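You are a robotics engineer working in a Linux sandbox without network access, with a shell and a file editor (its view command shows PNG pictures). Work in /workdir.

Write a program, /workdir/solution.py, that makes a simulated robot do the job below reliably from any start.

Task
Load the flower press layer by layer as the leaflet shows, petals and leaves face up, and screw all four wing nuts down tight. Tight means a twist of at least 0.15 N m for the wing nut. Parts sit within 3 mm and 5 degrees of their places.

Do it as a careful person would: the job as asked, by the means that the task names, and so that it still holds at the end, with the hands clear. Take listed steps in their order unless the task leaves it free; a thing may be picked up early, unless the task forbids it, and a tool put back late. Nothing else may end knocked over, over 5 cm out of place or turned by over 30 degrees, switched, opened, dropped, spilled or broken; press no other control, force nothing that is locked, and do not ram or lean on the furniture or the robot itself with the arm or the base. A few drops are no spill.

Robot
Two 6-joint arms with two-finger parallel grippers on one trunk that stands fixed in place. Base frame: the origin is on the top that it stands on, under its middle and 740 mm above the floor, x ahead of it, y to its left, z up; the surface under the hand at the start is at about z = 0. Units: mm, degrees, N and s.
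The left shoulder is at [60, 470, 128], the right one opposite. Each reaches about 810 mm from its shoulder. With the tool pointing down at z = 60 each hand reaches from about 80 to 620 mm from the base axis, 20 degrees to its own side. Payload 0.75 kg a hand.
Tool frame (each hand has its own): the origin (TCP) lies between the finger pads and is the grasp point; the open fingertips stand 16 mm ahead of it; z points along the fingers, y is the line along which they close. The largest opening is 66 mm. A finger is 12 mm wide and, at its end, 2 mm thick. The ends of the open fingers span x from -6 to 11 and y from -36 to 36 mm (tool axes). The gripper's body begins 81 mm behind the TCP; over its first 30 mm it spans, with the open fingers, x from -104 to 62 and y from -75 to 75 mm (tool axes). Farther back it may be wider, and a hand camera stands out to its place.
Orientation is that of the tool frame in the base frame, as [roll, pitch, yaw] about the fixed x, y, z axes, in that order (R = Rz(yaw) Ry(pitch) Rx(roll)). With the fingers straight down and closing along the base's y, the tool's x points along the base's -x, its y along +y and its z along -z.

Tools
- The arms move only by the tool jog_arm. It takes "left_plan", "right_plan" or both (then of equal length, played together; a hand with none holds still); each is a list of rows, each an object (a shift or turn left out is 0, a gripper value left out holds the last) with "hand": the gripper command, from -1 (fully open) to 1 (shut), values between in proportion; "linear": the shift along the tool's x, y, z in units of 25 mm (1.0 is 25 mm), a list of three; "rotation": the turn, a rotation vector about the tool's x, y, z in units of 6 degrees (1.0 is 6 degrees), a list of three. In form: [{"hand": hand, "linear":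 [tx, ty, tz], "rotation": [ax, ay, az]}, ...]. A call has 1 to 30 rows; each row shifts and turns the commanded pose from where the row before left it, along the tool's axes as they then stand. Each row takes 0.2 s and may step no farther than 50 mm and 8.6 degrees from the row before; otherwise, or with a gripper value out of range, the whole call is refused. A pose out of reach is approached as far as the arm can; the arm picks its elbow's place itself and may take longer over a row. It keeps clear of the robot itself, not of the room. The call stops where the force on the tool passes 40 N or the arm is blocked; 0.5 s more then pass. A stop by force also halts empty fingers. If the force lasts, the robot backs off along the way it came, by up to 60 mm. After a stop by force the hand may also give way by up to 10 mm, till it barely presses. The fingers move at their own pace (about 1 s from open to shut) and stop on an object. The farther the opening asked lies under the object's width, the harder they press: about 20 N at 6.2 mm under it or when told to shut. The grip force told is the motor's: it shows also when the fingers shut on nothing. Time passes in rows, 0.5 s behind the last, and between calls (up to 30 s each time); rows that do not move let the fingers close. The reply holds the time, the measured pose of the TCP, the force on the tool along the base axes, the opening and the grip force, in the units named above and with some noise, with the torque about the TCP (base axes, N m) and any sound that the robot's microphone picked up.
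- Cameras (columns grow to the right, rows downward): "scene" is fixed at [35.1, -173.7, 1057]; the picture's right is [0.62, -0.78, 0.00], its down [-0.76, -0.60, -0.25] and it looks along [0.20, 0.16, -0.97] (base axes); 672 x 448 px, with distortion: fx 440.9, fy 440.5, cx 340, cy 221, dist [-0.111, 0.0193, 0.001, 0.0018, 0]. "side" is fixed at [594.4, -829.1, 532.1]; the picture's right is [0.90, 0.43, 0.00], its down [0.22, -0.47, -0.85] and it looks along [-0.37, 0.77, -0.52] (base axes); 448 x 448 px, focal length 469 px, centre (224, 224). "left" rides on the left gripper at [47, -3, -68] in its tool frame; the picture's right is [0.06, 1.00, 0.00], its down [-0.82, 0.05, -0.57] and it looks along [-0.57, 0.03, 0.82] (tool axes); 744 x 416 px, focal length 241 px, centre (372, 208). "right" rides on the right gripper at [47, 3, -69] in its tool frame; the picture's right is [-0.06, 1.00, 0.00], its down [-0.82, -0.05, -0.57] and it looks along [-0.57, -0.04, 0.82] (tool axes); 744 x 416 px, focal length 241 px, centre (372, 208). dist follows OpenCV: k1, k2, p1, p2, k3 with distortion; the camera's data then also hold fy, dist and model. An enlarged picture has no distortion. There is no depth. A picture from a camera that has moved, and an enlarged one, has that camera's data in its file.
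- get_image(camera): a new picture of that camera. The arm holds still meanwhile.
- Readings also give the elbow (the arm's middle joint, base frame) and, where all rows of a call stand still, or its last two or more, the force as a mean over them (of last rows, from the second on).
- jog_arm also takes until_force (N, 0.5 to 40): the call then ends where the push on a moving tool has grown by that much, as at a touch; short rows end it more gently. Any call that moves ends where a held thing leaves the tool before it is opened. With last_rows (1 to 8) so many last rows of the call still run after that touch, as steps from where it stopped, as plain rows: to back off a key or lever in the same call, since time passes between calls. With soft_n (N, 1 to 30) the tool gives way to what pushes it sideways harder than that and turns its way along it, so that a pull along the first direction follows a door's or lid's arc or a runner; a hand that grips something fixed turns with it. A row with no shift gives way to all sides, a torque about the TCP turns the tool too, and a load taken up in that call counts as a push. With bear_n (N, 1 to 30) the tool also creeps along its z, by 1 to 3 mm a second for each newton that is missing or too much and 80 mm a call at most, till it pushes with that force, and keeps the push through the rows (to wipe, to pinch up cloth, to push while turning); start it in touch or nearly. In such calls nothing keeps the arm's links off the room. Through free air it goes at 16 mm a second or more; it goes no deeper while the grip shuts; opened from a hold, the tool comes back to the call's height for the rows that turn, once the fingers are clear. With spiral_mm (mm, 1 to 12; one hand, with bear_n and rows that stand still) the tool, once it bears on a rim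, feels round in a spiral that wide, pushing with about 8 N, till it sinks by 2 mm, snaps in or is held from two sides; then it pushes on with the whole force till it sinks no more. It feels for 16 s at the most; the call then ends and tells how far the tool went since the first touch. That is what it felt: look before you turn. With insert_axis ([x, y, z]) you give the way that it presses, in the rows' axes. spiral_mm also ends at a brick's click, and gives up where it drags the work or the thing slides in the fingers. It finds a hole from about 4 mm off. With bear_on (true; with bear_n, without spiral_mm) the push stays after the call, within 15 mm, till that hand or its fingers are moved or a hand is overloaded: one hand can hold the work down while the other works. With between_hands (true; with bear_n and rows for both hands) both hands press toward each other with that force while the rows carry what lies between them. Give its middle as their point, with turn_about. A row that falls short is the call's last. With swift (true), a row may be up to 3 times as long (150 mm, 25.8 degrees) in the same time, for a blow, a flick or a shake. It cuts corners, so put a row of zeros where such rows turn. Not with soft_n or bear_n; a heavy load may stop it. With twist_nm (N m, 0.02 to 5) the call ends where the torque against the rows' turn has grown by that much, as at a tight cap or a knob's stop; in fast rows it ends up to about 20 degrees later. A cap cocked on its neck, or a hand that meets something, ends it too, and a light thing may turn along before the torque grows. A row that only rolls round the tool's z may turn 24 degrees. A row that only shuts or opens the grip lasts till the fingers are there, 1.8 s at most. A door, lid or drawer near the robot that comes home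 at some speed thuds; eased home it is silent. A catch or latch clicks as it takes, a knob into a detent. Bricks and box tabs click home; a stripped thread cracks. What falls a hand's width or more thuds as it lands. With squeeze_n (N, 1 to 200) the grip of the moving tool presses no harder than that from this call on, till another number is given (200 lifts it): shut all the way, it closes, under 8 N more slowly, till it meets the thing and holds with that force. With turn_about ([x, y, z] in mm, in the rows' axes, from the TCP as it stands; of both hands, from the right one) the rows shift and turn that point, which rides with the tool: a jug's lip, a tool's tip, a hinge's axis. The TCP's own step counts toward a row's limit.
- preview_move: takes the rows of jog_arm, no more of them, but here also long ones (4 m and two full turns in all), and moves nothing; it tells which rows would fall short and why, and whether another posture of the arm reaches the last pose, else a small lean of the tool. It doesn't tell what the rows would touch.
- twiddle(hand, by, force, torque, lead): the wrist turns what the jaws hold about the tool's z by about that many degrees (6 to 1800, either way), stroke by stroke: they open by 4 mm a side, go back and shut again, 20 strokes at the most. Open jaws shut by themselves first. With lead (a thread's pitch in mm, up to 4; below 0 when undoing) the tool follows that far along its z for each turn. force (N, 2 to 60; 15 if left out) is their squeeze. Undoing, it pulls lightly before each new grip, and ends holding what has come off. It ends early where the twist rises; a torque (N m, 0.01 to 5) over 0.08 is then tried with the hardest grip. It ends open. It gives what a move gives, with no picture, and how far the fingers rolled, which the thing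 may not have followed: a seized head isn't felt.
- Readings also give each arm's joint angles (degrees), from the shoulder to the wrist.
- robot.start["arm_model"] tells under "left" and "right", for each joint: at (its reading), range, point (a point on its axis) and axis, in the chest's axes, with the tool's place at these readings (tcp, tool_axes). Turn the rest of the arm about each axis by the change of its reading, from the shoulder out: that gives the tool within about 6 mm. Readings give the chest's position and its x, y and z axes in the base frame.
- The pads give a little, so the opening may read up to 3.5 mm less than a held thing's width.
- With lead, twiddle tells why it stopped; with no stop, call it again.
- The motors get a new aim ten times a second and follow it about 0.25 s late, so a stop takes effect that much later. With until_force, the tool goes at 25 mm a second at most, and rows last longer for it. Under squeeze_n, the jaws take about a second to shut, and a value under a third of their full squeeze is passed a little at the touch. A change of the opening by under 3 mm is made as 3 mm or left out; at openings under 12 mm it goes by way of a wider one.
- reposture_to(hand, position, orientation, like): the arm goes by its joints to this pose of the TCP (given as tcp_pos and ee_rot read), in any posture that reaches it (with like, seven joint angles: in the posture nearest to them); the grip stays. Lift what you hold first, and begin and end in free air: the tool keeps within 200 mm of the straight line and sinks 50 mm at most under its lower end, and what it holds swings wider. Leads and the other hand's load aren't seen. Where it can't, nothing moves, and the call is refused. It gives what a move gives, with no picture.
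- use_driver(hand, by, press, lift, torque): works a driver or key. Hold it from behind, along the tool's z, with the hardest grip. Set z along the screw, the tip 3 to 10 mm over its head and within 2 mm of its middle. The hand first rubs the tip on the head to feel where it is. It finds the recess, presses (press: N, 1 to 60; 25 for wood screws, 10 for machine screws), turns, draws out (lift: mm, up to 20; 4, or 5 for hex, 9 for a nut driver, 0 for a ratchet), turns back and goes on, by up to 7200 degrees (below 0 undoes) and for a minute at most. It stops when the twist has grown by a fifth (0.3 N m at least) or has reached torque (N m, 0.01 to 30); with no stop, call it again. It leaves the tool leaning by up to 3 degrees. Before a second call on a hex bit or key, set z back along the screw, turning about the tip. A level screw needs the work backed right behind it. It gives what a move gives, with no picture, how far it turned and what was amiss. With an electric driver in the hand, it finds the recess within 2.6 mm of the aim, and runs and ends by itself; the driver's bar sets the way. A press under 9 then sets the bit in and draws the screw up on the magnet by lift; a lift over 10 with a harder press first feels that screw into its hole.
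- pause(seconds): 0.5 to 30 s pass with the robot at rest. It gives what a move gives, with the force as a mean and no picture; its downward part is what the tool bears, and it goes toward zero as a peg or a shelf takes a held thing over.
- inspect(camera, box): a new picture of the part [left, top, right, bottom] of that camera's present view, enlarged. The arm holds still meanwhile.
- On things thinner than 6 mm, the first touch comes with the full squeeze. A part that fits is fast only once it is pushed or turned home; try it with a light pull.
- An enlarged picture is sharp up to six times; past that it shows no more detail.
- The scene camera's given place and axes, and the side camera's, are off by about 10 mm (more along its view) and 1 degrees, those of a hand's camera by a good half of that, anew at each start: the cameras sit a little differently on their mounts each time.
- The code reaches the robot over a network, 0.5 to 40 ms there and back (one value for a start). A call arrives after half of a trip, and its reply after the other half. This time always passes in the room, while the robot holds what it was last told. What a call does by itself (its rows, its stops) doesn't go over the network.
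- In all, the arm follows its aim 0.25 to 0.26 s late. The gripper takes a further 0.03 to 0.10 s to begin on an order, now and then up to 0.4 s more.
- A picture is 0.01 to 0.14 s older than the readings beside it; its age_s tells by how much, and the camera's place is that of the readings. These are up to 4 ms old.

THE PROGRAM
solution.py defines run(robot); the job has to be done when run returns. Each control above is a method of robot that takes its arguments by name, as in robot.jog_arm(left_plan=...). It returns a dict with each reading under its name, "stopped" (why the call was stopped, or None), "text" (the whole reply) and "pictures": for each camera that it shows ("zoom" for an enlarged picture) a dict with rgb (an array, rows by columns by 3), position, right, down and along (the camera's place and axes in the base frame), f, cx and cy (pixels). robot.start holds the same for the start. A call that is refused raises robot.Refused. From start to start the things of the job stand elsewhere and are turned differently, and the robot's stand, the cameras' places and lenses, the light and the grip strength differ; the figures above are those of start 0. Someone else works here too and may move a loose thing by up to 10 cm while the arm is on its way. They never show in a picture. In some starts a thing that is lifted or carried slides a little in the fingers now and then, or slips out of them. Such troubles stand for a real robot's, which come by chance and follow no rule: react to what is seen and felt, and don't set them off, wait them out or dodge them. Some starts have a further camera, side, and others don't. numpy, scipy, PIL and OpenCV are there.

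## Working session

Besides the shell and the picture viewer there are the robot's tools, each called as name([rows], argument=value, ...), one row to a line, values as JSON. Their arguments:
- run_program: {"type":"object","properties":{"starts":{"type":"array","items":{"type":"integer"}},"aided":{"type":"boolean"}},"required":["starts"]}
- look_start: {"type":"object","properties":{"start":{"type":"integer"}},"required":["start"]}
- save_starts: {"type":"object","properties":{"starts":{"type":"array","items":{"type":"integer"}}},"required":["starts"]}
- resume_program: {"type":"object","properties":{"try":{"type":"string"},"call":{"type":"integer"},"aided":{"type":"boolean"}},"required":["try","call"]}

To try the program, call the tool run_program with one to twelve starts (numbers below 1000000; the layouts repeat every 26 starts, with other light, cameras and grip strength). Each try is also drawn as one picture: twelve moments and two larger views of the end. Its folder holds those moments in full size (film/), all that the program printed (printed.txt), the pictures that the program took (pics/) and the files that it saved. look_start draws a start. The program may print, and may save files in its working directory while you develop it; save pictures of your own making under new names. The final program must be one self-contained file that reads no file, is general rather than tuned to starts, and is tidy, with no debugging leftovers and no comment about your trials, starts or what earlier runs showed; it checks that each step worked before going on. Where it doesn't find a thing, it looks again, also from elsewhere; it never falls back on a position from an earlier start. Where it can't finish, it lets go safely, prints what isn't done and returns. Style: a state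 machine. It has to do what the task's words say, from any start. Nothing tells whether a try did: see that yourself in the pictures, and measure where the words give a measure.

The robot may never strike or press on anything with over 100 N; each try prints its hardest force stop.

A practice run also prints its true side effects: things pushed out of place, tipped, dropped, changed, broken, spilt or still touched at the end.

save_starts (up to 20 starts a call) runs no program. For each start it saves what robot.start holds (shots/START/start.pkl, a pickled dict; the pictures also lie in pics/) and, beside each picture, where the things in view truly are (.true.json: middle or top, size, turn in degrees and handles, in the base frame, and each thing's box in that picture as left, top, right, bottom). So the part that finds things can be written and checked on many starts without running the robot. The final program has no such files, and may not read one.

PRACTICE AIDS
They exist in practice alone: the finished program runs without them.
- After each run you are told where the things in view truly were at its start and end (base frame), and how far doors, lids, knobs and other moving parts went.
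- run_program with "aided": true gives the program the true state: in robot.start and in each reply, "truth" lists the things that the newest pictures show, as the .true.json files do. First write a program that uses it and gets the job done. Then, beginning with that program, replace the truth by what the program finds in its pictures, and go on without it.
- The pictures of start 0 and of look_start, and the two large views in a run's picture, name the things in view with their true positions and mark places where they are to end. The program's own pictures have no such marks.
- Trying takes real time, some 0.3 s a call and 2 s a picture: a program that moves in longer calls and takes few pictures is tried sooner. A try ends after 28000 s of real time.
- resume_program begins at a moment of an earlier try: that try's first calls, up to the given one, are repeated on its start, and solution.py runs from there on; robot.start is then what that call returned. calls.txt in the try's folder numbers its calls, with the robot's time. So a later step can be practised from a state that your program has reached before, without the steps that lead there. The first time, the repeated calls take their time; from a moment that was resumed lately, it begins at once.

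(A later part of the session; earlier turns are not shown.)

View /workdir/v/a.png

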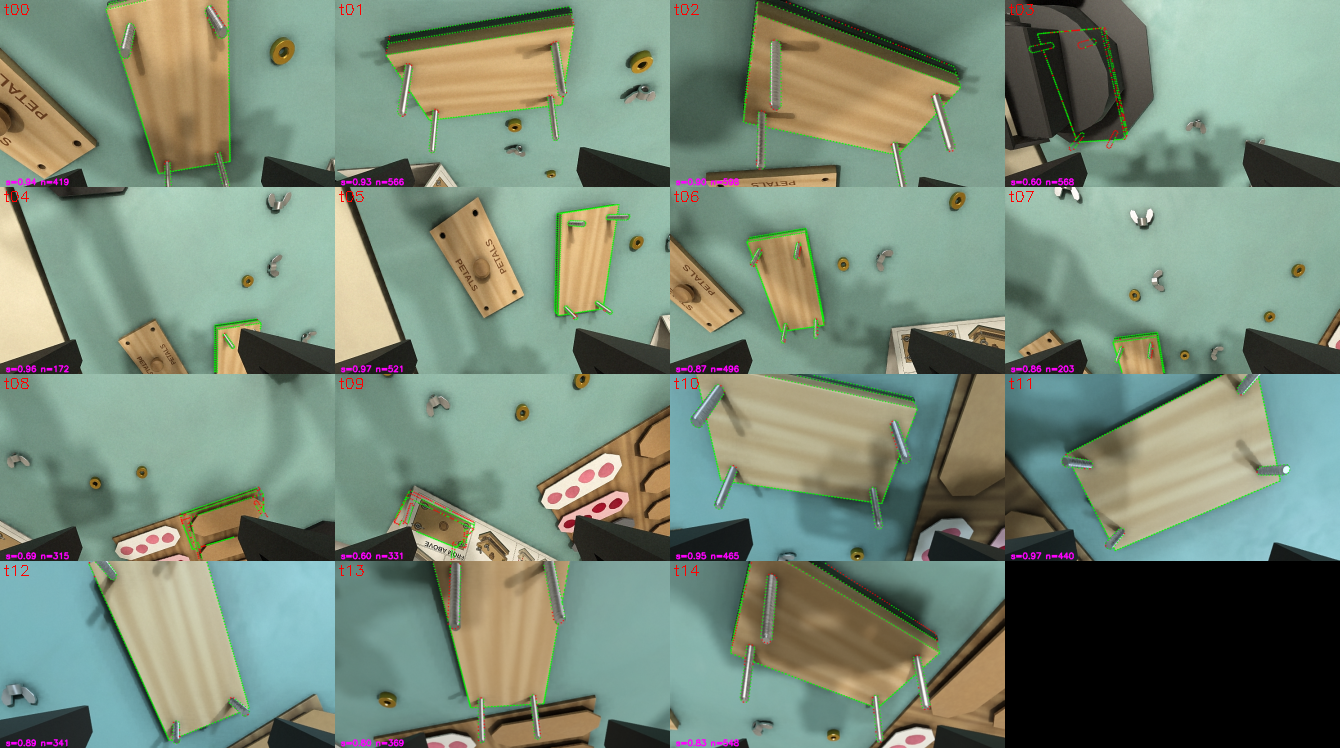

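```bash
cd /workdir; ls; wc -l src/*.py dev/*.py; cat src/a_geometry.py src/b_things.py
```

```text
a2.py
a3.py
dev
lay.py
mont.py
pics
runs
shots
solution.py
src
start0
t1.py
t2.py
t3.py
t4.py
t5.py
t6.py
t7.py
t8.py
t9.py
tmp.py
tr.py
v
  136 src/a_geometry.py
   51 src/b_things.py
  170 src/c_shot.py
  130 src/d_kin.py
  195 src/e_arm.py
   64 src/f_find.py
   25 dev/base0.py
   44 dev/bot1.py
   40 dev/c1.py
   88 dev/c2.py
   18 dev/e1.py
   19 dev/e2.py
   23 dev/e3.py
   30 dev/e4.py
    7 dev/e5.py
   10 dev/f1.py
   26 dev/f2.py
   35 dev/f3.py
   23 dev/f4.py
   15 dev/f4b.py
   13 dev/f5.py
   18 dev/f6.py
    6 dev/f7.py
   14 dev/f8.py
   42 dev/h.py
   38 dev/kin.py
   13 dev/m.py
   46 dev/ov.py
   16 dev/p0.py
   52 dev/p1.py
   63 dev/p2.py
   52 dev/p3.py
   37 dev/p4.py
   12 dev/plot.py
   56 dev/vis0.py
   65 dev/x.py
 1692 total
import itertools

import cv2
import numpy as np
from scipy.spatial import ConvexHull
from scipy.spatial.transform import Rotation

cv2.setNumThreads(1)

# ---------------------------------------------------------------------------
# Geometry. Poses are 4 x 4 matrices; lengths are in mm, angles in degrees.
# A twist is a shift followed by a rotation vector in radians.
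# ---------------------------------------------------------------------------
UP = np.array([0.0, 0.0, 1.0])
DEG = np.pi / 180


def turn(axis, angle):
    """The pose that turns by an angle about the x (0), y (1) or z (2) axis."""
    c, s = np.cos(angle * DEG), np.sin(angle * DEG)
    i, j = (axis + 1) % 3, (axis + 2) % 3
    pose = np.eye(4)
    pose[i, i], pose[i, j], pose[j, i], pose[j, j] = c, -s, s, c
    return pose


def shift(x=0.0, y=0.0, z=0.0):
    pose = np.eye(4)
    pose[:3, 3] = x, y, z
    return pose


def level(x, y, z, yaw):
    """The pose of a thing that stands level."""
    return shift(x, y, z) @ turn(2, yaw)


def inverse(pose):
    result = np.eye(4)
    result[:3, :3] = pose[:3, :3].T
    result[:3, 3] = -pose[:3, 3] @ pose[:3, :3]
    return result


def carry(pose, points):
    return np.asarray(points, float) @ pose[:3, :3].T + pose[:3, 3]


def from_twist(twist):
    pose = shift(*twist[:3])
    pose[:3, :3] = cv2.Rodrigues(np.array(twist[3:], float))[0]
    return pose


def to_twist(pose):
    return np.r_[pose[:3, 3], Rotation.from_matrix(pose[:3, :3]).as_rotvec()]


def adjoint(pose):
    """Takes twists from a frame's own axes to those in which its pose is given."""
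    axes = pose[:3, :3]
    return np.block([[axes, np.cross(pose[:3, 3], axes.T).T], [np.zeros((3, 3)), axes]])


def yaw_of(pose):
    return np.arctan2(pose[1, 0], pose[0, 0]) / DEG


def tilt_of(pose):
    return np.arccos(np.clip(pose[2, 2], -1, 1)) / DEG


def wrap(angle, period=360.0):
    return (angle + period / 2) % period - period / 2


def apart(a, b):
    """The horizontal distance between two poses or points."""
    a, b = (p[:2, 3] if np.ndim(p) == 2 else np.asarray(p)[:2] for p in (a, b))
    return np.hypot(*(a - b))


def pointing_down(yaw, lean=0.0):
    """A tool orientation. The camera is on the side opposite to the yaw, and a
    positive lean takes the wrist to that side too."""
    return turn(2, yaw) @ turn(1, 180 - lean)


def rectangle(a, b):
    return np.array([(a, -b), (a, b), (-a, b), (-a, -b)], float)


def circle(radius, count=32):
    angles = np.arange(count) * 2 * np.pi / count
    return radius * np.c_[np.cos(angles), np.sin(angles)]


def at_height(outline, z):
    return np.c_[outline, np.full(len(outline), z)]


class Solid:
    """A convex body, given by its outlines at several heights."""

    def __init__(self, *layers, place=np.eye(4)):
        corners = carry(place, np.vstack([at_height(*layer) for layer in layers]))
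        hull = ConvexHull(corners)
        self.corners = corners[hull.vertices]
        self.planes = np.unique(hull.equations.round(5), axis=0)

    def hides(self, eye, points, margin):
        """Tells for each point whether the body, grown by a margin, lies before it."""
        near = self.planes[:, :3] @ eye + self.planes[:, 3] - margin
        far = points @ self.planes[:, :3].T + self.planes[:, 3] - margin
        crossing = near / np.where(near == far, 1e-9, near - far)
        enter = np.where((near > 0) & (far <= 0), crossing, 0).max(1)
        leave = np.where((near <= 0) & (far > 0), crossing, 1).min(1)
        return (enter < leave) & ~((near > 0) & (far > 0)).any(1)


def prism(outline, bottom, top, place=np.eye(4)):
    return Solid((outline, bottom), (outline, top), place=place)


class Shape:
    """What a camera sees of a thing: the outlines of its convex solids, and
    rims (outline, height), which show from above. Screens hide what lies
    behind them, but their own edges do not count."""

    def __init__(self, solids, rims=(), screens=()):
        self.solids, self.screens = solids, list(screens)
        self.rims = [at_height(*rim) for rim in rims]
        self.corners = np.vstack([solid.corners for solid in solids])

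    def hides(self, eye, points, margin):
        return np.any([solid.hides(eye, points, margin) for solid in self.solids + self.screens], axis=0)


# ---------------------------------------------------------------------------
# The parts of the press, each with its origin under its middle, and the hand
# ---------------------------------------------------------------------------
STUDS = rectangle(62, 28)
STUD_TOP = 73.3
BASE_TOP = 22.2
BOARD_THICKNESS = 13.0
COLLAR_HEIGHT = 9.0
PLANK = rectangle(75, 41)
SHEET = np.array([(73, -11), (73, 11), (54, 30), (-54, 30),
                  (-73, 11), (-73, -11), (-54, -30), (54, -30)], float)
WING = np.array([(6.3, 2.8), (11.2, 4.5), (16, 11.3), (16.35, 16.2), (14, 19), (9.2, 18), (5.1, 8.9)])
OPEN = 66.0
FINGERTIP = 16.0


def ring(radius, height, bevel=0.35):
    return Solid((circle(radius - bevel), 0), (circle(radius), bevel),
                 (circle(radius), height - bevel), (circle(radius - bevel), height))


def stud(place, bottom):
    return Solid((circle(3, 16), bottom), (circle(3, 16), STUD_TOP - 1.7), (circle(2.05, 16), STUD_TOP),
                 place=shift(*place))


def sheet(thickness):
    return Shape([prism(SHEET, 0, thickness)], [(SHEET, thickness)])


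BASE = Shape([prism(PLANK, 0, 8.7), prism(PLANK, 8.7, BASE_TOP)] + [stud(place, BASE_TOP) for place in STUDS],
             [(PLANK, BASE_TOP)])
BOARD = Shape([prism(PLANK, 0, BOARD_THICKNESS),
               Solid((circle(8), 19.5), (circle(13), 24.5), (circle(13), 34.5), (circle(8.5), 38.5))],
              [(PLANK, BOARD_THICKNESS)])
COLLAR = Shape([ring(9, COLLAR_HEIGHT)], [(circle(8.65), COLLAR_HEIGHT), (circle(4.5), COLLAR_HEIGHT)])
NUT = Shape([ring(7.05, 9.1)] + [prism(WING, -1.45, 1.45, turn(2, side) @ turn(0, 90)) for side in (0, 180)])


def fingers(gap, with_roots=False):
    """The fingers in the tool's frame."""
    def section(back, front, inner, outer, side):
        return np.array([(x, side * (gap / 2 + y)) for x in (back, front) for y in (inner, outer)])

    solids = [Solid((section(-1.0, 8.8, 0, 1.8, side), FINGERTIP), (section(-17.7, 15.1, 4.3, 29.5, side), -30))
              for side in (1, -1)]
    if with_roots:
        solids += [prism(section(-30, 20, 6, 120, side), -58, -27) for side in (1, -1)]
    return Shape(solids)
```

```bash
cd /workdir; cat src/c_shot.py src/d_kin.py
```

```text
# ---------------------------------------------------------------------------
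# Fitting a shape to the edges in a picture
# ---------------------------------------------------------------------------
class Shot:
    """A picture of a hand camera, with the joint readings at which it was taken."""

    def __init__(self, picture, joints, camera):
        self.rgb = np.asarray(picture["rgb"])
        self.focal = picture["f"]
        self.middle = np.array([picture["cx"], picture["cy"]]) - 0.5
        self.joints, self.camera = joints, camera
        self.colours = np.log(cv2.GaussianBlur(self.rgb.astype(np.float32), (0, 0), 0.8) + 12)
        self.clear = np.zeros(self.rgb.shape[:2], np.uint8)
        self.clear[3:-3, 3:-3] = 1

    def pixels(self, points):
        """Where points, given in the camera's frame, show."""
        return points[:, :2] / np.maximum(points[:, 2:], 1) * self.focal + self.middle

    def silhouette(self, shape, pose, margin=0):
        mask = np.zeros_like(self.clear)
        view = inverse(self.camera) @ pose
        for solid in shape.solids:
            hull = cv2.convexHull(np.rint(self.pixels(carry(view, solid.corners))).astype(np.int32))
            cv2.fillConvexPoly(mask, hull, 1)
            if margin:
                cv2.polylines(mask, [hull], True, 1, 2 * int(margin) + 1)
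        return mask

    def cover(self, shape, pose, margin):
        """Leaves out what a thing in the foreground hides."""
        self.clear &= 1 - self.silhouette(shape, pose, 2 + margin * self.focal / 100)

    def sample(self, pixels, image=None):
        return cv2.remap(self.colours if image is None else image, pixels.astype(np.float32), None,
                         cv2.INTER_LINEAR, borderMode=cv2.BORDER_REPLICATE)

    def top_view(self, corner, size, cell, z):
        """The colours on a level grid, and which of its cells are in plain view."""
        cells = np.indices(size).reshape(2, -1).T
        points = carry(inverse(self.camera), at_height(corner + cells * cell, z))
        return self.sample(self.pixels(points).reshape(*size, 2)), self.shows(points).reshape(size)

    def shows(self, points):
        """Tells which points, given in the camera's frame, are in plain view."""
        size = self.clear.shape
        pixels = np.rint(np.clip(self.pixels(points), 0, (size[1] - 1, size[0] - 1))).astype(int)
        return (points[:, 2] > 10) & (self.clear[pixels[:, 1], pixels[:, 0]] > 0)


class Edges:
    """Points along the visible edges of a shape in a given view (its pose in
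    the camera's frame), and how strong an edge the picture has across each."""

    def __init__(self, shot, shape, view, reach, warm):
        self.shot = shot
        eye = inverse(view)[:3, 3]
        loops = [solid.corners[cv2.convexHull(shot.pixels(carry(view, solid.corners)).astype(np.float32),
                                              returnPoints=False)[:, 0]] for solid in shape.solids]
        outer = sum(map(len, loops))
        loops += [rim for rim in shape.rims if eye[2] > rim[0, 2]]
        first, last = np.vstack(loops), np.vstack([np.roll(loop, -1, axis=0) for loop in loops])
        spans = shot.pixels(carry(view, last)) - shot.pixels(carry(view, first))
        lengths = np.linalg.norm(spans, axis=1) + 1e-9
        ends = np.cumsum(np.minimum(lengths, 2000))
        along = np.arange(1, ends[-1], max(4, ends[-1] / 700))
        piece = np.searchsorted(ends, along)
        part = (ends[piece] - along) / np.minimum(lengths, 2000)[piece]
        points = last[piece] + (first - last)[piece] * part[:, None]
        seen = shot.shows(carry(view, points))
        seen[seen] = ~shape.hides(eye, points[seen], -0.25)
        if warm:
            seen &= piece < outer
        self.points, self.loops = points[seen], np.repeat(np.arange(len(loops)), list(map(len, loops)))[piece[seen]]
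        tangents = (spans / lengths[:, None])[piece[seen]]
        self.normals = np.c_[tangents[:, 1], -tangents[:, 0]]
        self.start = shot.pixels(carry(view, self.points))
        if len(self.points) < 12:
            return
        self.step = max(0.5, reach / 40)
        self.offsets = np.arange(-reach, reach + 1e-6, self.step)
        across = self.start[:, None] + self.normals[:, None] * self.offsets[:, None]
        colours = sum(shot.sample(across + tangents[:, None] * k) for k in (-1.5, 0, 1.5)) / 3
        slope = np.gradient(colours, axis=1) / min(self.step, 1.5)
        strength = np.maximum(slope[..., 1] - slope[..., 0], 0) * 2 if warm else np.linalg.norm(slope, axis=2)
        self.strength = strength / (strength + 0.06)
        before, here, after = strength[:, :-2], strength[:, 1:-1], strength[:, 2:]
        self.peaks = np.where((here >= before) & (here > after) & (here > 0.012), self.strength[:, 1:-1], 0)
        self.places = self.offsets[1:-1] + self.step / 2 * np.clip(
            (before - after) / np.minimum(before - 2 * here + after, -1e-9), -1, 1)

    def slopes(self, view):
        """How far each point moves across its edge for a twist of the shape."""
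        points = carry(view, self.points)
        depth = points[:, 2:]
        pull = np.c_[self.normals / depth, -(self.normals * points[:, :2]).sum(1, keepdims=True) / depth ** 2]
        pull = self.shot.focal * pull @ view[:3, :3]
        return np.c_[pull, np.cross(self.points, pull)]

    def misses(self, view, doubt):
        """The way from each point to the likeliest edge, and that edge's strength."""
        moved = ((self.shot.pixels(carry(view, self.points)) - self.start) * self.normals).sum(1)
        ways = self.places - moved[:, None]
        likely = self.peaks * np.exp(-0.5 * (ways / doubt) ** 2)
        best = np.arange(len(ways)), likely.argmax(1)
        return ways[best], np.where(likely[best] > 1e-6, self.peaks[best], 0)

    def search(self, view, twists, blur):
        """The twist, out of many, that lays the points on the strongest edges."""
        size = 2 * int(blur / self.step) + 1
        strength = cv2.blur(cv2.dilate(self.peaks, np.ones((1, size))), (size, 1))
        index = np.rint((twists @ self.slopes(view).T - self.offsets[1]) / self.step).astype(int)
        return twists[strength[np.arange(len(strength)), np.clip(index, 0, strength.shape[1] - 1)].mean(1).argmax()]


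class Fit:
    """A shape's pose in a picture. The guess may be off by a slack (mm) along
    the table and by a slack_yaw about the vertical; beyond that, its doubt
    (mm along and across the table, degrees of tilt and of yaw) holds it. The
    score is the share of the edges found, in the direction where it is least."""

    def __init__(self, shot, shape, guess, slack=3.0, slack_yaw=3.0, doubt=(3, 1, 0.5, 3), warm=False):
        self.shot, self.score, self.count = shot, 0.0, 0
        self.view = self.guess = inverse(shot.camera) @ guess
        scale = shot.focal / max(self.view[2, 3], 30)
        size = np.linalg.norm(shape.corners[:, :2], axis=1).max()
        to_own = np.kron(np.eye(2), guess[:3, :3].T)
        spread = np.array(doubt)[[0, 0, 1, 2, 2, 3]] * [1, 1, 1, DEG, DEG, DEG]
        self.prior = to_own @ np.diag(spread ** -2.0) @ to_own.T
        if slack:
            swing = slack_yaw * DEG * size
            edges = Edges(shot, shape, self.view, (1.4 * slack + swing + 1) * scale, warm)
            if len(edges.points) < 12:
                return
            pitch = max(slack / 8, 0.7 / scale)
            steps = np.arange(-slack, slack + pitch / 2, pitch)
            yaws = np.linspace(-slack_yaw, slack_yaw, 2 * min(int(swing / pitch), 6) + 1) if swing > pitch else [0]
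            twists = np.array(list(itertools.product(steps, steps, [0], [0], [0], np.multiply(yaws, DEG)))) @ to_own.T
            self.view = self.guess = self.view @ from_twist(edges.search(self.view, twists, 0.6 * pitch * scale))
            self.refine(shape, max(3, (pitch + 0.4 * doubt[1] + 0.5 * spread[3] * size) * scale), warm)
        for width in (max(3, 0.7 * scale), 2):
            self.refine(shape, width, False)

    def refine(self, shape, width, warm):
        edges = Edges(self.shot, shape, self.view, 2.5 * width + 1, warm)
        self.score, self.count = 0.0, len(edges.points)
        if self.count < 12:
            return
        for doubt in np.geomspace(width, max(1, width / 4), 6):
            ways, strength = edges.misses(self.view, doubt)
            slopes = edges.slopes(self.view)
            weights = strength / (1 + (ways / doubt) ** 2) ** 2 / (3 * doubt ** 2)
            self.information = slopes.T @ (slopes * weights[:, None])
            pull = slopes.T @ (weights * ways) + self.prior @ to_twist(inverse(self.view) @ self.guess)
            self.view = self.view @ from_twist(np.linalg.solve(self.information + self.prior, pull))
        ways, strength = edges.misses(self.view, 1.5)
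        near = max(1.2, 0.25 * self.shot.focal / self.view[2, 3])
        self.hits = (abs(ways) < near) & (strength > 0.25)
        weights = (edges.normals @ circle(1, 16)[:8].T) ** 2
        self.score, self.edges = (self.hits @ weights / (weights.sum(0) + 1)).min(), edges

    def share(self, loops):
        """The share of the edges found on some of the shape's solids."""
        return self.hits[np.isin(self.edges.loops, loops)].sum() / (np.isin(self.edges.loops, loops).sum() + 1)

    @property
    def pose(self):
        return self.shot.camera @ self.view


# ---------------------------------------------------------------------------
# The arms' kinematics, and their calibration on the press base and the fingers
# ---------------------------------------------------------------------------
SHOULDERS = {"left": np.array([60, 470, 128.1]), "right": np.array([60, -470, 128.1])}
SENSES = {"left": np.array([-1, 1, 1, -1, 1, -1]), "right": np.ones(6)}
JOINT_AXES = (2, 1, 1, 0, 1, 0)
LINKS = (np.eye(4), shift(60, 0, 300) @ turn(1, -90), shift(300), np.eye(4), np.eye(4), shift(199.8) @ turn(1, 90))
JOINT_LOW = np.array([-170, -60, 30, -130, 14, -166])
JOINT_HIGH = np.array([170, 66, 170, 130, 122, 166])


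def forward(side, joints):
    """The tool's pose, and the twist (base frame) that a degree of each joint gives."""
    pose = shift(*SHOULDERS[side])
    axes, points = np.empty((6, 3)), np.empty((6, 3))
    for k, (axis, sense, link) in enumerate(zip(JOINT_AXES, SENSES[side], LINKS)):
        axes[k], points[k] = pose[:3, axis] * sense * DEG, pose[:3, 3]
        pose = pose @ turn(axis, joints[k] * sense) @ link
    return pose, np.hstack([np.cross(points, axes), axes]).T


def backward(side, tool):
    """The joint angles for a tool pose, with the elbow up; None if it is too far."""
    wrist = tool[:3, 3] - 199.8 * tool[:3, 2] - SHOULDERS[side]
    upper, fore, far = np.hypot(60, 300), 300, np.linalg.norm(wrist)
    if not 50 < far < upper + fore:
        return None
    offset = np.arctan2(60, 300) / DEG
    waist = np.arctan2(wrist[1], wrist[0]) / DEG
    lift = np.arccos((upper ** 2 + far ** 2 - fore ** 2) / (2 * upper * far)) + np.arcsin(wrist[2] / far)
    shoulder = 90 - lift / DEG - offset
    elbow = np.arccos((far ** 2 - upper ** 2 - fore ** 2) / (2 * upper * fore)) / DEG + offset
    rest = (turn(1, 90 - shoulder - elbow) @ turn(2, -waist) @ tool @ turn(1, -90))[:3, :3]
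    roll = np.arctan2(rest[1, 0], -rest[2, 0]) / DEG
    pitch = np.arccos(np.clip(rest[0, 0], -1, 1)) / DEG
    twist = np.arctan2(rest[0, 1], rest[0, 2]) / DEG
    return np.array([waist, shoulder, elbow, roll, pitch, twist]) * SENSES[side]


class Body:
    """How an arm truly stands for its joint readings. The errors are those of
    the joints' zeros (6), of their sag (6), of the camera's mount (6) and of
    the arm's foot (3)."""

    SPREAD = np.r_[2, 2, 2, 5, 5, 5, 0.01, 0.4, 0.4, 0.6, 0.6, 0.01, 5, 5, 5, [0.6 * DEG] * 3, 1.5, 1.5, 1]

    def __init__(self, side, given_mount):
        self.side, self.given_mount = side, given_mount
        self.errors = np.zeros(21)

    @property
    def mount(self):
        return self.given_mount @ from_twist(self.errors[12:18])

    def levers(self, joints):
        tool, twists = forward(self.side, joints)
        weight = carry(tool, [0, 0, -100])
        return -(twists[2] + np.cross(twists[3:].T, weight)[:, 2]) / DEG / 500

    def true_joints(self, joints):
        return joints + self.errors[:6] + self.errors[6:12] * self.levers(joints)

    def tool(self, joints):
        return shift(*self.errors[18:]) @ forward(self.side, self.true_joints(joints))[0]

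    def joints(self, tool):
        """The readings at which the tool truly has this pose; None if it is too far."""
        true = backward(self.side, shift(*-self.errors[18:]) @ tool)
        if true is None:
            return None
        return 2 * true - self.errors[:6] - self.true_joints(true - self.errors[:6])

    def camera_slopes(self, joints):
        """The camera's pose, and its twist (base frame) for each of the errors."""
        twists = forward(self.side, self.true_joints(joints))[1]
        camera = self.tool(joints) @ self.mount
        return camera, np.hstack([twists, twists * self.levers(joints), adjoint(camera), np.eye(6)[:, :3]])


class Calibration:
    """Finds both arms' errors from views of the fingers and of the base."""

    SHAKE = np.diag([0.25] * 3 + [0.08 * DEG] * 3) ** 2

    def __init__(self, bodies):
        self.bodies = bodies
        self.places = []
        self.views = []

    def new_place(self, pose):
        """The base stands somewhere new."""
        self.places.append(level(pose[0, 3], pose[1, 3], 0, yaw_of(pose)))

    def add(self, body, fit, of_base):
        there = adjoint(inverse(fit.view))
        noise = there @ self.SHAKE @ there.T * (1 if of_base else 0.2)
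        weight = np.linalg.solve(np.eye(6) + fit.information @ noise, fit.information)
        self.views.append((body, fit.shot.joints, fit.view, weight, len(self.places) - 1 if of_base else None))
        self.solve()

    def solve(self):
        size = 21 * len(self.bodies)
        stiffness = np.r_[np.tile(Body.SPREAD, len(self.bodies)) ** -2.0, np.full(3 * len(self.places), 1e-6)]
        for scale in (1e4, 300, 30, 15):
            normal = np.diag(stiffness)
            pull = -stiffness * np.concatenate([body.errors for body in self.bodies] + [np.zeros(3)] * len(self.places))
            self.misfits = []
            for body, joints, view, weight, place in self.views:
                slopes = np.zeros((6, len(stiffness)))
                own = slopes[:, 21 * self.bodies.index(body):][:, :21]
                if place is None:
                    miss = to_twist(body.mount @ view)
                    own[:, 12:18] = -adjoint(body.mount)
                else:
                    camera, twists = body.camera_slopes(joints)
                    miss = to_twist(inverse(self.places[place]) @ camera @ view)
                    own[:] = -adjoint(inverse(self.places[place])) @ twists
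                    slopes[[0, 1, 5], size + 3 * place + np.arange(3)] = 1
                self.misfits.append(miss @ weight @ miss)
                weighted = slopes.T @ weight / (1 + self.misfits[-1] / scale)
                normal += weighted @ slopes
                pull += weighted @ miss
            step = np.linalg.solve(normal, pull)
            for body, change in zip(self.bodies, step[:size].reshape(-1, 21)):
                body.errors += change
            for place, (x, y, yaw) in enumerate(step[size:].reshape(-1, 3)):
                self.places[place] = self.places[place] @ level(x, y, 0, yaw / DEG)
        self.covariance = np.linalg.inv(normal)
```

```bash
cd /workdir; cat src/e_arm.py src/f_find.py dev/h.py
```

```text
# ---------------------------------------------------------------------------
# Moving an arm and looking with its camera
# ---------------------------------------------------------------------------
class Trouble(Exception):
    """A step did not work."""


def camera_of(picture):
    pose = shift(*picture["position"])
    pose[:3, :3] = Rotation.from_matrix(np.c_[picture["right"], picture["down"], picture["along"]]).as_matrix()
    return pose


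def eased(count):
    """Shares of a way, row by row, that begin and end gently."""
    share = np.arange(1, count + 1) / count
    return share ** 2 * (3 - 2 * share)


class Arm:
    """One arm. Its aim is the joint angles last commanded. The joints trail the
    aim by a lag, which is steady as long as the tool keeps going down; so every
    exact move comes from above."""

    APPROACH = (0.6, 1, 1, 0.65, 0.35, 0.15, 0.04, 0, 0)
    USUAL_LAG = np.array([0, 0.5, 0, 0, 0.2, 0])

    def __init__(self, robot, side):
        self.robot, self.side = robot, side
        self.opening = OPEN
        self.lag = self.USUAL_LAG
        self.read(robot.start)
        self.aim, self.aim_known = self.joints - self.lag, False
        picture = robot.get_image(camera=side)["pictures"][side]
        self.body = Body(side, inverse(forward(side, self.joints)[0]) @ camera_of(picture))
        self.lens = picture["f"], np.array([picture["cx"], picture["cy"]]), np.flip(picture["rgb"].shape[:2])

    def read(self, reply):
        told = shift(*reply[self.side + "_tcp_pos"])
        told[:3, :3] = Rotation.from_euler("xyz", reply[self.side + "_ee_rot"], degrees=True).as_matrix()
        self.joints = backward(self.side, told)
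        if self.joints is None:
            self.joints = np.delete(reply[self.side + "_joint angles"], 2)
        self.gap = reply[self.side + "_finger_gap"]
        self.force = np.array(reply[self.side + "_wrist_force"])
        self.torque = np.array(reply[self.side + "_torque"])

    @property
    def tool(self):
        return self.body.tool(self.joints)

    @property
    def goal(self):
        return self.body.tool(self.aim + self.lag)

    def solve(self, tool, bend=0):
        """The readings for a tool pose; None where the arm cannot take it with
        so many degrees of elbow to spare."""
        joints = self.body.joints(tool)
        if joints is None or (joints < JOINT_LOW + [0, 0, bend, 0, 0, 0]).any() or (joints > JOINT_HIGH).any():
            return None
        return joints

    def need(self, tool):
        joints = self.solve(tool)
        if joints is None:
            raise Trouble(f"the {self.side} arm cannot reach {np.rint(tool[:3, 3])}")
        return joints

    def send(self, aims, **options):
        """Plays joint aims, a row for each. Returns why the arm stopped short, or None."""
        rows = []
        for aim in aims:
            whole = to_twist(inverse(forward(self.side, self.aim)[0]) @ forward(self.side, aim)[0])
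            only_roll = abs(aim - self.aim)[:5].max() < 1e-9
            count = 1 + int(max(np.linalg.norm(whole[:3]) / 46, np.linalg.norm(whole[3:]) / DEG / (23 if only_roll else 8.2)))
            for joints in np.linspace(self.aim, aim, count + 1)[1:]:
                step = to_twist(inverse(forward(self.side, self.aim)[0]) @ forward(self.side, joints)[0])
                rows.append({"hand": float(1 - 2 * self.opening / OPEN), "linear": (step[:3] / 25).round(6).tolist(),
                             "rotation": (step[3:] / DEG / 6).round(6).tolist()})
                self.aim = joints
        for first in range(0, len(rows), 30):
            reply = self.robot.jog_arm(**{self.side + "_plan": rows[first:first + 30]}, **options)
            self.read(reply)
            if reply["stopped"] or abs(self.joints - self.aim).max() > 6:
                self.aim, self.aim_known = self.joints, False
                return reply["stopped"] or "the arm fell short"
        return None

    def play(self, aims):
        stopped = self.send(aims)
        if stopped:
            raise Trouble(stopped)

    def renew_aim(self):
        """A stop leaves the commanded pose uncertain; in free air it is set anew."""
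        if not self.aim_known:
            told = forward(self.side, self.aim)[0]
            try:
                self.read(self.robot.reposture_to(
                    hand=self.side, position=told[:3, 3].tolist(), like=np.insert(self.aim, 2, 0).tolist(),
                    orientation=Rotation.from_matrix(told[:3, :3]).as_euler("xyz", degrees=True).tolist()))
                self.aim_known = True
            except self.robot.Refused:
                pass

    def line(self, tool, pace):
        """Aims along a straight line to a tool pose, at about so many mm a row."""
        first = self.goal
        way, swing = tool[:3, 3] - first[:3, 3], to_twist(inverse(first) @ tool) * [0, 0, 0, 1, 1, 1]
        count = 3 + int(max(np.linalg.norm(way) / pace, np.linalg.norm(swing) / DEG / 5))
        aims = []
        for share in eased(count):
            joints = self.body.joints(shift(*way * share) @ first @ from_twist(swing * share))
            if joints is None or joints[2] < JOINT_LOW[2] - 8:
                break
            aims.append(joints - self.lag)
        return aims or [self.aim]

    def rise(self, height, pace=25):
        """Lifts the tool straight up to a height, or as far as the arm allows."""
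        if self.tool[2, 3] < height - 15:
            self.play(self.line(shift(z=height + 8 - self.goal[2, 3]) @ self.goal, pace))
        self.renew_aim()

    def swing(self, joints, rest=0):
        """Goes by the joints, which bows the way upward and outward."""
        target = joints - self.lag
        poses = [forward(self.side, aim)[0] for aim in np.linspace(self.aim, target, 7)]
        steps = np.array([to_twist(inverse(a) @ b) for a, b in zip(poses, poses[1:])])
        count = 3 + int(6 * max(np.linalg.norm(steps[:, :3], axis=1).max() / 30,
                                np.linalg.norm(steps[:, 3:], axis=1).max() / DEG / 5.4))
        legs = 1 + count // 28
        for end in np.linspace(self.aim, target, legs + 1)[1:]:
            aims = self.aim + np.outer(eased(min(28, count // legs + 2 * (legs > 1))), end - self.aim)
            self.play(list(aims) + [end] * (rest if np.allclose(end, target) else 0))

    def travel(self, tool, height):
        """Goes to a tool pose, over all things lower than a height, and comes to rest."""
        joints = self.need(tool)
        self.rise(height)
        self.lag = self.USUAL_LAG
        above = self.body.joints(shift(z=max(0, height + 8 - tool[2, 3])) @ tool)
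        if above is None or above[2] < JOINT_LOW[2] - 8:
            above = joints - [0, (height + 8 - tool[2, 3]) / 9, 0, 0, 0, 0]
        if abs(above - joints).max() > 0.5:
            self.swing(above)
        self.swing(joints, rest=2)

    def settle(self, tool, tolerance=0.7, tries=6):
        """Comes down to a tool pose again and again, learning the lag, till it is there."""
        joints = self.need(tool)
        above = self.solve(shift(z=32) @ tool)
        lift = np.zeros(6) if above is None else above - joints
        lift[1] = min(lift[1], -2.5)
        for attempt in range(tries):
            self.play([joints - self.lag + lift * share for share in self.APPROACH])
            lag, miss = self.joints - self.aim, self.tool[:3, 3] - tool[:3, 3]
            if np.hypot(*miss[:2]) < tolerance and abs(miss[2]) < 3:
                break
            self.lag = self.lag + (lag - self.lag) * (0.5 if attempt else 0.8)
        self.lag = lag

    def lower(self, tool, pace=9, **options):
        """Goes on down to a tool pose. Returns why it stopped short, or None."""
        aims = self.line(tool, pace)
        return self.send(aims + aims[-1:], **options)

    def grip(self, opening, **options):
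        self.opening = opening
        return self.send([self.aim], **options)

    def shoot(self, points=None, box=None):
        """A picture: the whole view, a box of it, or the part around some points."""
        focal, middle, size = self.lens
        if points is not None:
            seen = carry(inverse(self.tool @ self.body.mount), points)
            pixels = np.clip(seen[:, :2] / np.maximum(seen[:, 2:], 20) * focal + middle, 0, size)
            half = np.clip(max(np.ptp(pixels, axis=0) / size), 1 / 6, 1) * size / 2
            centre = np.clip((pixels.min(0) + pixels.max(0)) / 2, half, size - half)
            box = np.r_[centre - half, centre + half] if half[0] < 0.45 * size[0] else None
        if box is None:
            picture = self.robot.get_image(camera=self.side)["pictures"][self.side]
        else:
            picture = self.robot.inspect(camera=self.side, box=[float(v) for v in box])["pictures"]["zoom"]
        shot = Shot(picture, self.joints, self.tool @ self.body.mount)
        shot.cover(fingers(self.gap, True), self.tool, 1)
        return shot

    def viewpoint(self, point, yaw, lean, distance):
        """The tool pose that has a point in the middle of the camera's free field."""
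        tool = pointing_down(yaw, lean)
        return shift(*(point - carry(tool @ self.body.mount, np.array([0, -0.45, 0.893]) * distance))) @ tool


# ---------------------------------------------------------------------------
# Finding things in a picture
# ---------------------------------------------------------------------------
def outline_points(outline, pitch):
    """Points along a convex outline about the origin, with their outward normals."""
    outline = outline[np.argsort(np.arctan2(outline[:, 1], outline[:, 0]))]
    points, normals = [], []
    for first, last in zip(outline, np.roll(outline, -1, axis=0)):
        length = np.linalg.norm(last - first)
        count = max(1, round(length / pitch))
        points += [first + (last - first) * (k + 0.5) / count for k in range(count)]
        normals += [np.arctan2(first[0] - last[0], last[1] - first[1]) / DEG] * count
    return np.array(points), np.array(normals)


def hunt(shot, outline, z, blur, warm, count):
    """The likeliest level poses of an outline at a height, anywhere in a picture.
    With warm, only edges count that are warmer in colour on their inside."""
    cell, size, border, step = 2.5, 320, 36, 5
    rays = shot.camera[:3, :3] @ np.r_[(np.flip(shot.clear.shape) / 2 - shot.middle) / shot.focal, 1]
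    corner = (shot.camera[:3, 3] + rays * (z - shot.camera[2, 3]) / min(rays[2], -0.3))[:2] - size * cell / 2
    colours, seen = shot.top_view(corner, (size, size), cell, z)
    seen = cv2.erode(seen.astype(np.float32), np.ones((3, 3)))
    slopes = np.gradient(cv2.GaussianBlur(colours, (0, 0), 0.6), axis=(0, 1))
    if warm:
        slopes = [slope[..., 1:2] - slope[..., :1] for slope in slopes]
    width = 2 * round(blur / cell) + 1
    edges = []
    for c, s in circle(1, 360 // step).astype(np.float32):
        across, along = c * slopes[0] + s * slopes[1], c * slopes[1] - s * slopes[0]
        strength = np.maximum(across[..., 0], 0) if warm else np.linalg.norm(across, axis=2)
        strength = np.maximum(strength - 1.5 * np.linalg.norm(along, axis=2), 0) * seen
        strength = cv2.dilate(strength / (strength + 0.04), np.ones((width, width)))
        edges.append(cv2.blur(strength, (width, width)) * seen)
    points, normals = outline_points(outline, 9)
    inner = size - 2 * border
    yaws = np.arange(0, 180, step)
    scores = np.zeros((len(yaws), inner, inner), np.float32)
    for score, yaw in zip(scores, yaws):
        cells = np.rint(points @ turn(2, yaw)[:2, :2].T / cell).astype(int) + border
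        for (i, j), normal in zip(cells, normals):
            score += edges[round((normal + yaw) / step) % len(edges)][i:i + inner, j:j + inner]
    best, poses = scores.max(0) / len(points), []
    while len(poses) < count and best.max() > 0.25:
        i, j = np.unravel_index(best.argmax(), best.shape)
        poses.append(level(*(corner + (np.array([i, j]) + border) * cell), 0, yaws[scores[:, i, j].argmax()]))
        cv2.circle(best, (int(j), int(i)), round(40 / cell), 0, -1)
    return poses


def fit_base_roughly(shot, guess):
    """Fits the bare base in a picture whose camera may be off by several degrees."""
    best = None
    for z, x in itertools.product((0, -14, 14), (0, -8, 8)):
        fit = Fit(shot, BASE, guess @ shift(x, 0, z), 10, 5, (20, 10, 4, 8), warm=True)
        fit = Fit(shot, BASE, fit.pose, 4, 2, (20, 10, 4, 8))
        fit.score = fit.score and min(fit.score, fit.share(range(2, 6)) + 0.1)
        if best is None or fit.score > best.score:
            best = fit
        if best.score > 0.85:
            break
    return best
import pickle,os,sys,time,glob
np.set_printoptions(precision=2,suppress=True,linewidth=200)
def D(t): return t*[1,1,1,1/DEG,1/DEG,1/DEG]
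class Proxy:
    """counts calls, keeps newest truth"""
    def __init__(s,r,n=0): s.r=r; s.n=n; s.start=r.start; s.Refused=r.Refused; s.truth=r.start.get('truth'); s.t=r.start.get('t',0); s.last=None
    def __getattr__(s,k):
        f=getattr(s.r,k)
        def g(**a):
            s.n+=1; x=f(**a); s.t=x.get('t',s.t); s.last=x
            if x.get('truth') is not None and x.get('pictures'): s.truth=x['truth']
            if x.get('stopped') and 'held thing' not in x['stopped']: print(f'   [{s.n}] {k} stopped:',x['stopped'][:150])
            if x.get('sound') or 'ound' in x['text'].replace('round','').replace('found',''): print(f'   [{s.n}] sound:',[l for l in x['text'].split('\n') if 'ound' in l])
            return x
        return g
def _named(): return {id(v):k for k,v in globals().items() if isinstance(v,Shape) or (isinstance(v,type) and v.__module__==Shape.__module__)}
def dump(obj,path):
    N=_named()
    class P(pickle.Pickler):
        def persistent_id(s,o):
            if isinstance(o,Proxy): return 'ROBOT'
            return N.get(id(o))
    with open(path,'wb') as f: P(f,4).dump(obj)
def load(path,robot=None):
    class U(pickle.Unpickler):
        def persistent_load(s,k): return robot if k=='ROBOT' else globals()[k]
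    return U(open(path,'rb')).load()
def overlay(fit,text=''):
    im=np.ascontiguousarray(fit.shot.rgb[...,::-1]).copy()
    if fit.count>=12:
        for p,o in zip(fit.shot.pixels(carry(fit.view,fit.edges.points)),fit.hits): cv2.circle(im,tuple(np.round(p*16).astype(int)),14,(0,255,0) if o else (0,0,255),-1,cv2.LINE_AA,4)
    cv2.putText(im,f'{text} s={fit.score:.2f} n={fit.count}',(3,410),0,.6,(255,0,255),2)
    return im
def P6(T): return '(%.1f %.1f %.1f y%.1f t%.1f)'%(*T[:3,3],yaw_of(T),tilt_of(T))
def keep(robot,fit,text):
    os.makedirs('ov',exist_ok=True); cv2.imwrite(f'ov/{robot.n:04d}_{text}.jpg',overlay(fit,text))
    print(f'  [{robot.n}] {text} s={fit.score:.2f} n={fit.count} {P6(fit.pose)}')
def true_of(robot,name,pose):
    c=[t for t in robot.truth or [] if name in t['name']]
    if not c: return None
    t=min(c,key=lambda t:np.hypot(*(np.array(t['centre'][:2])-pose[:2,3])))
    return {k:v for k,v in t.items() if k not in('box','size')}
```

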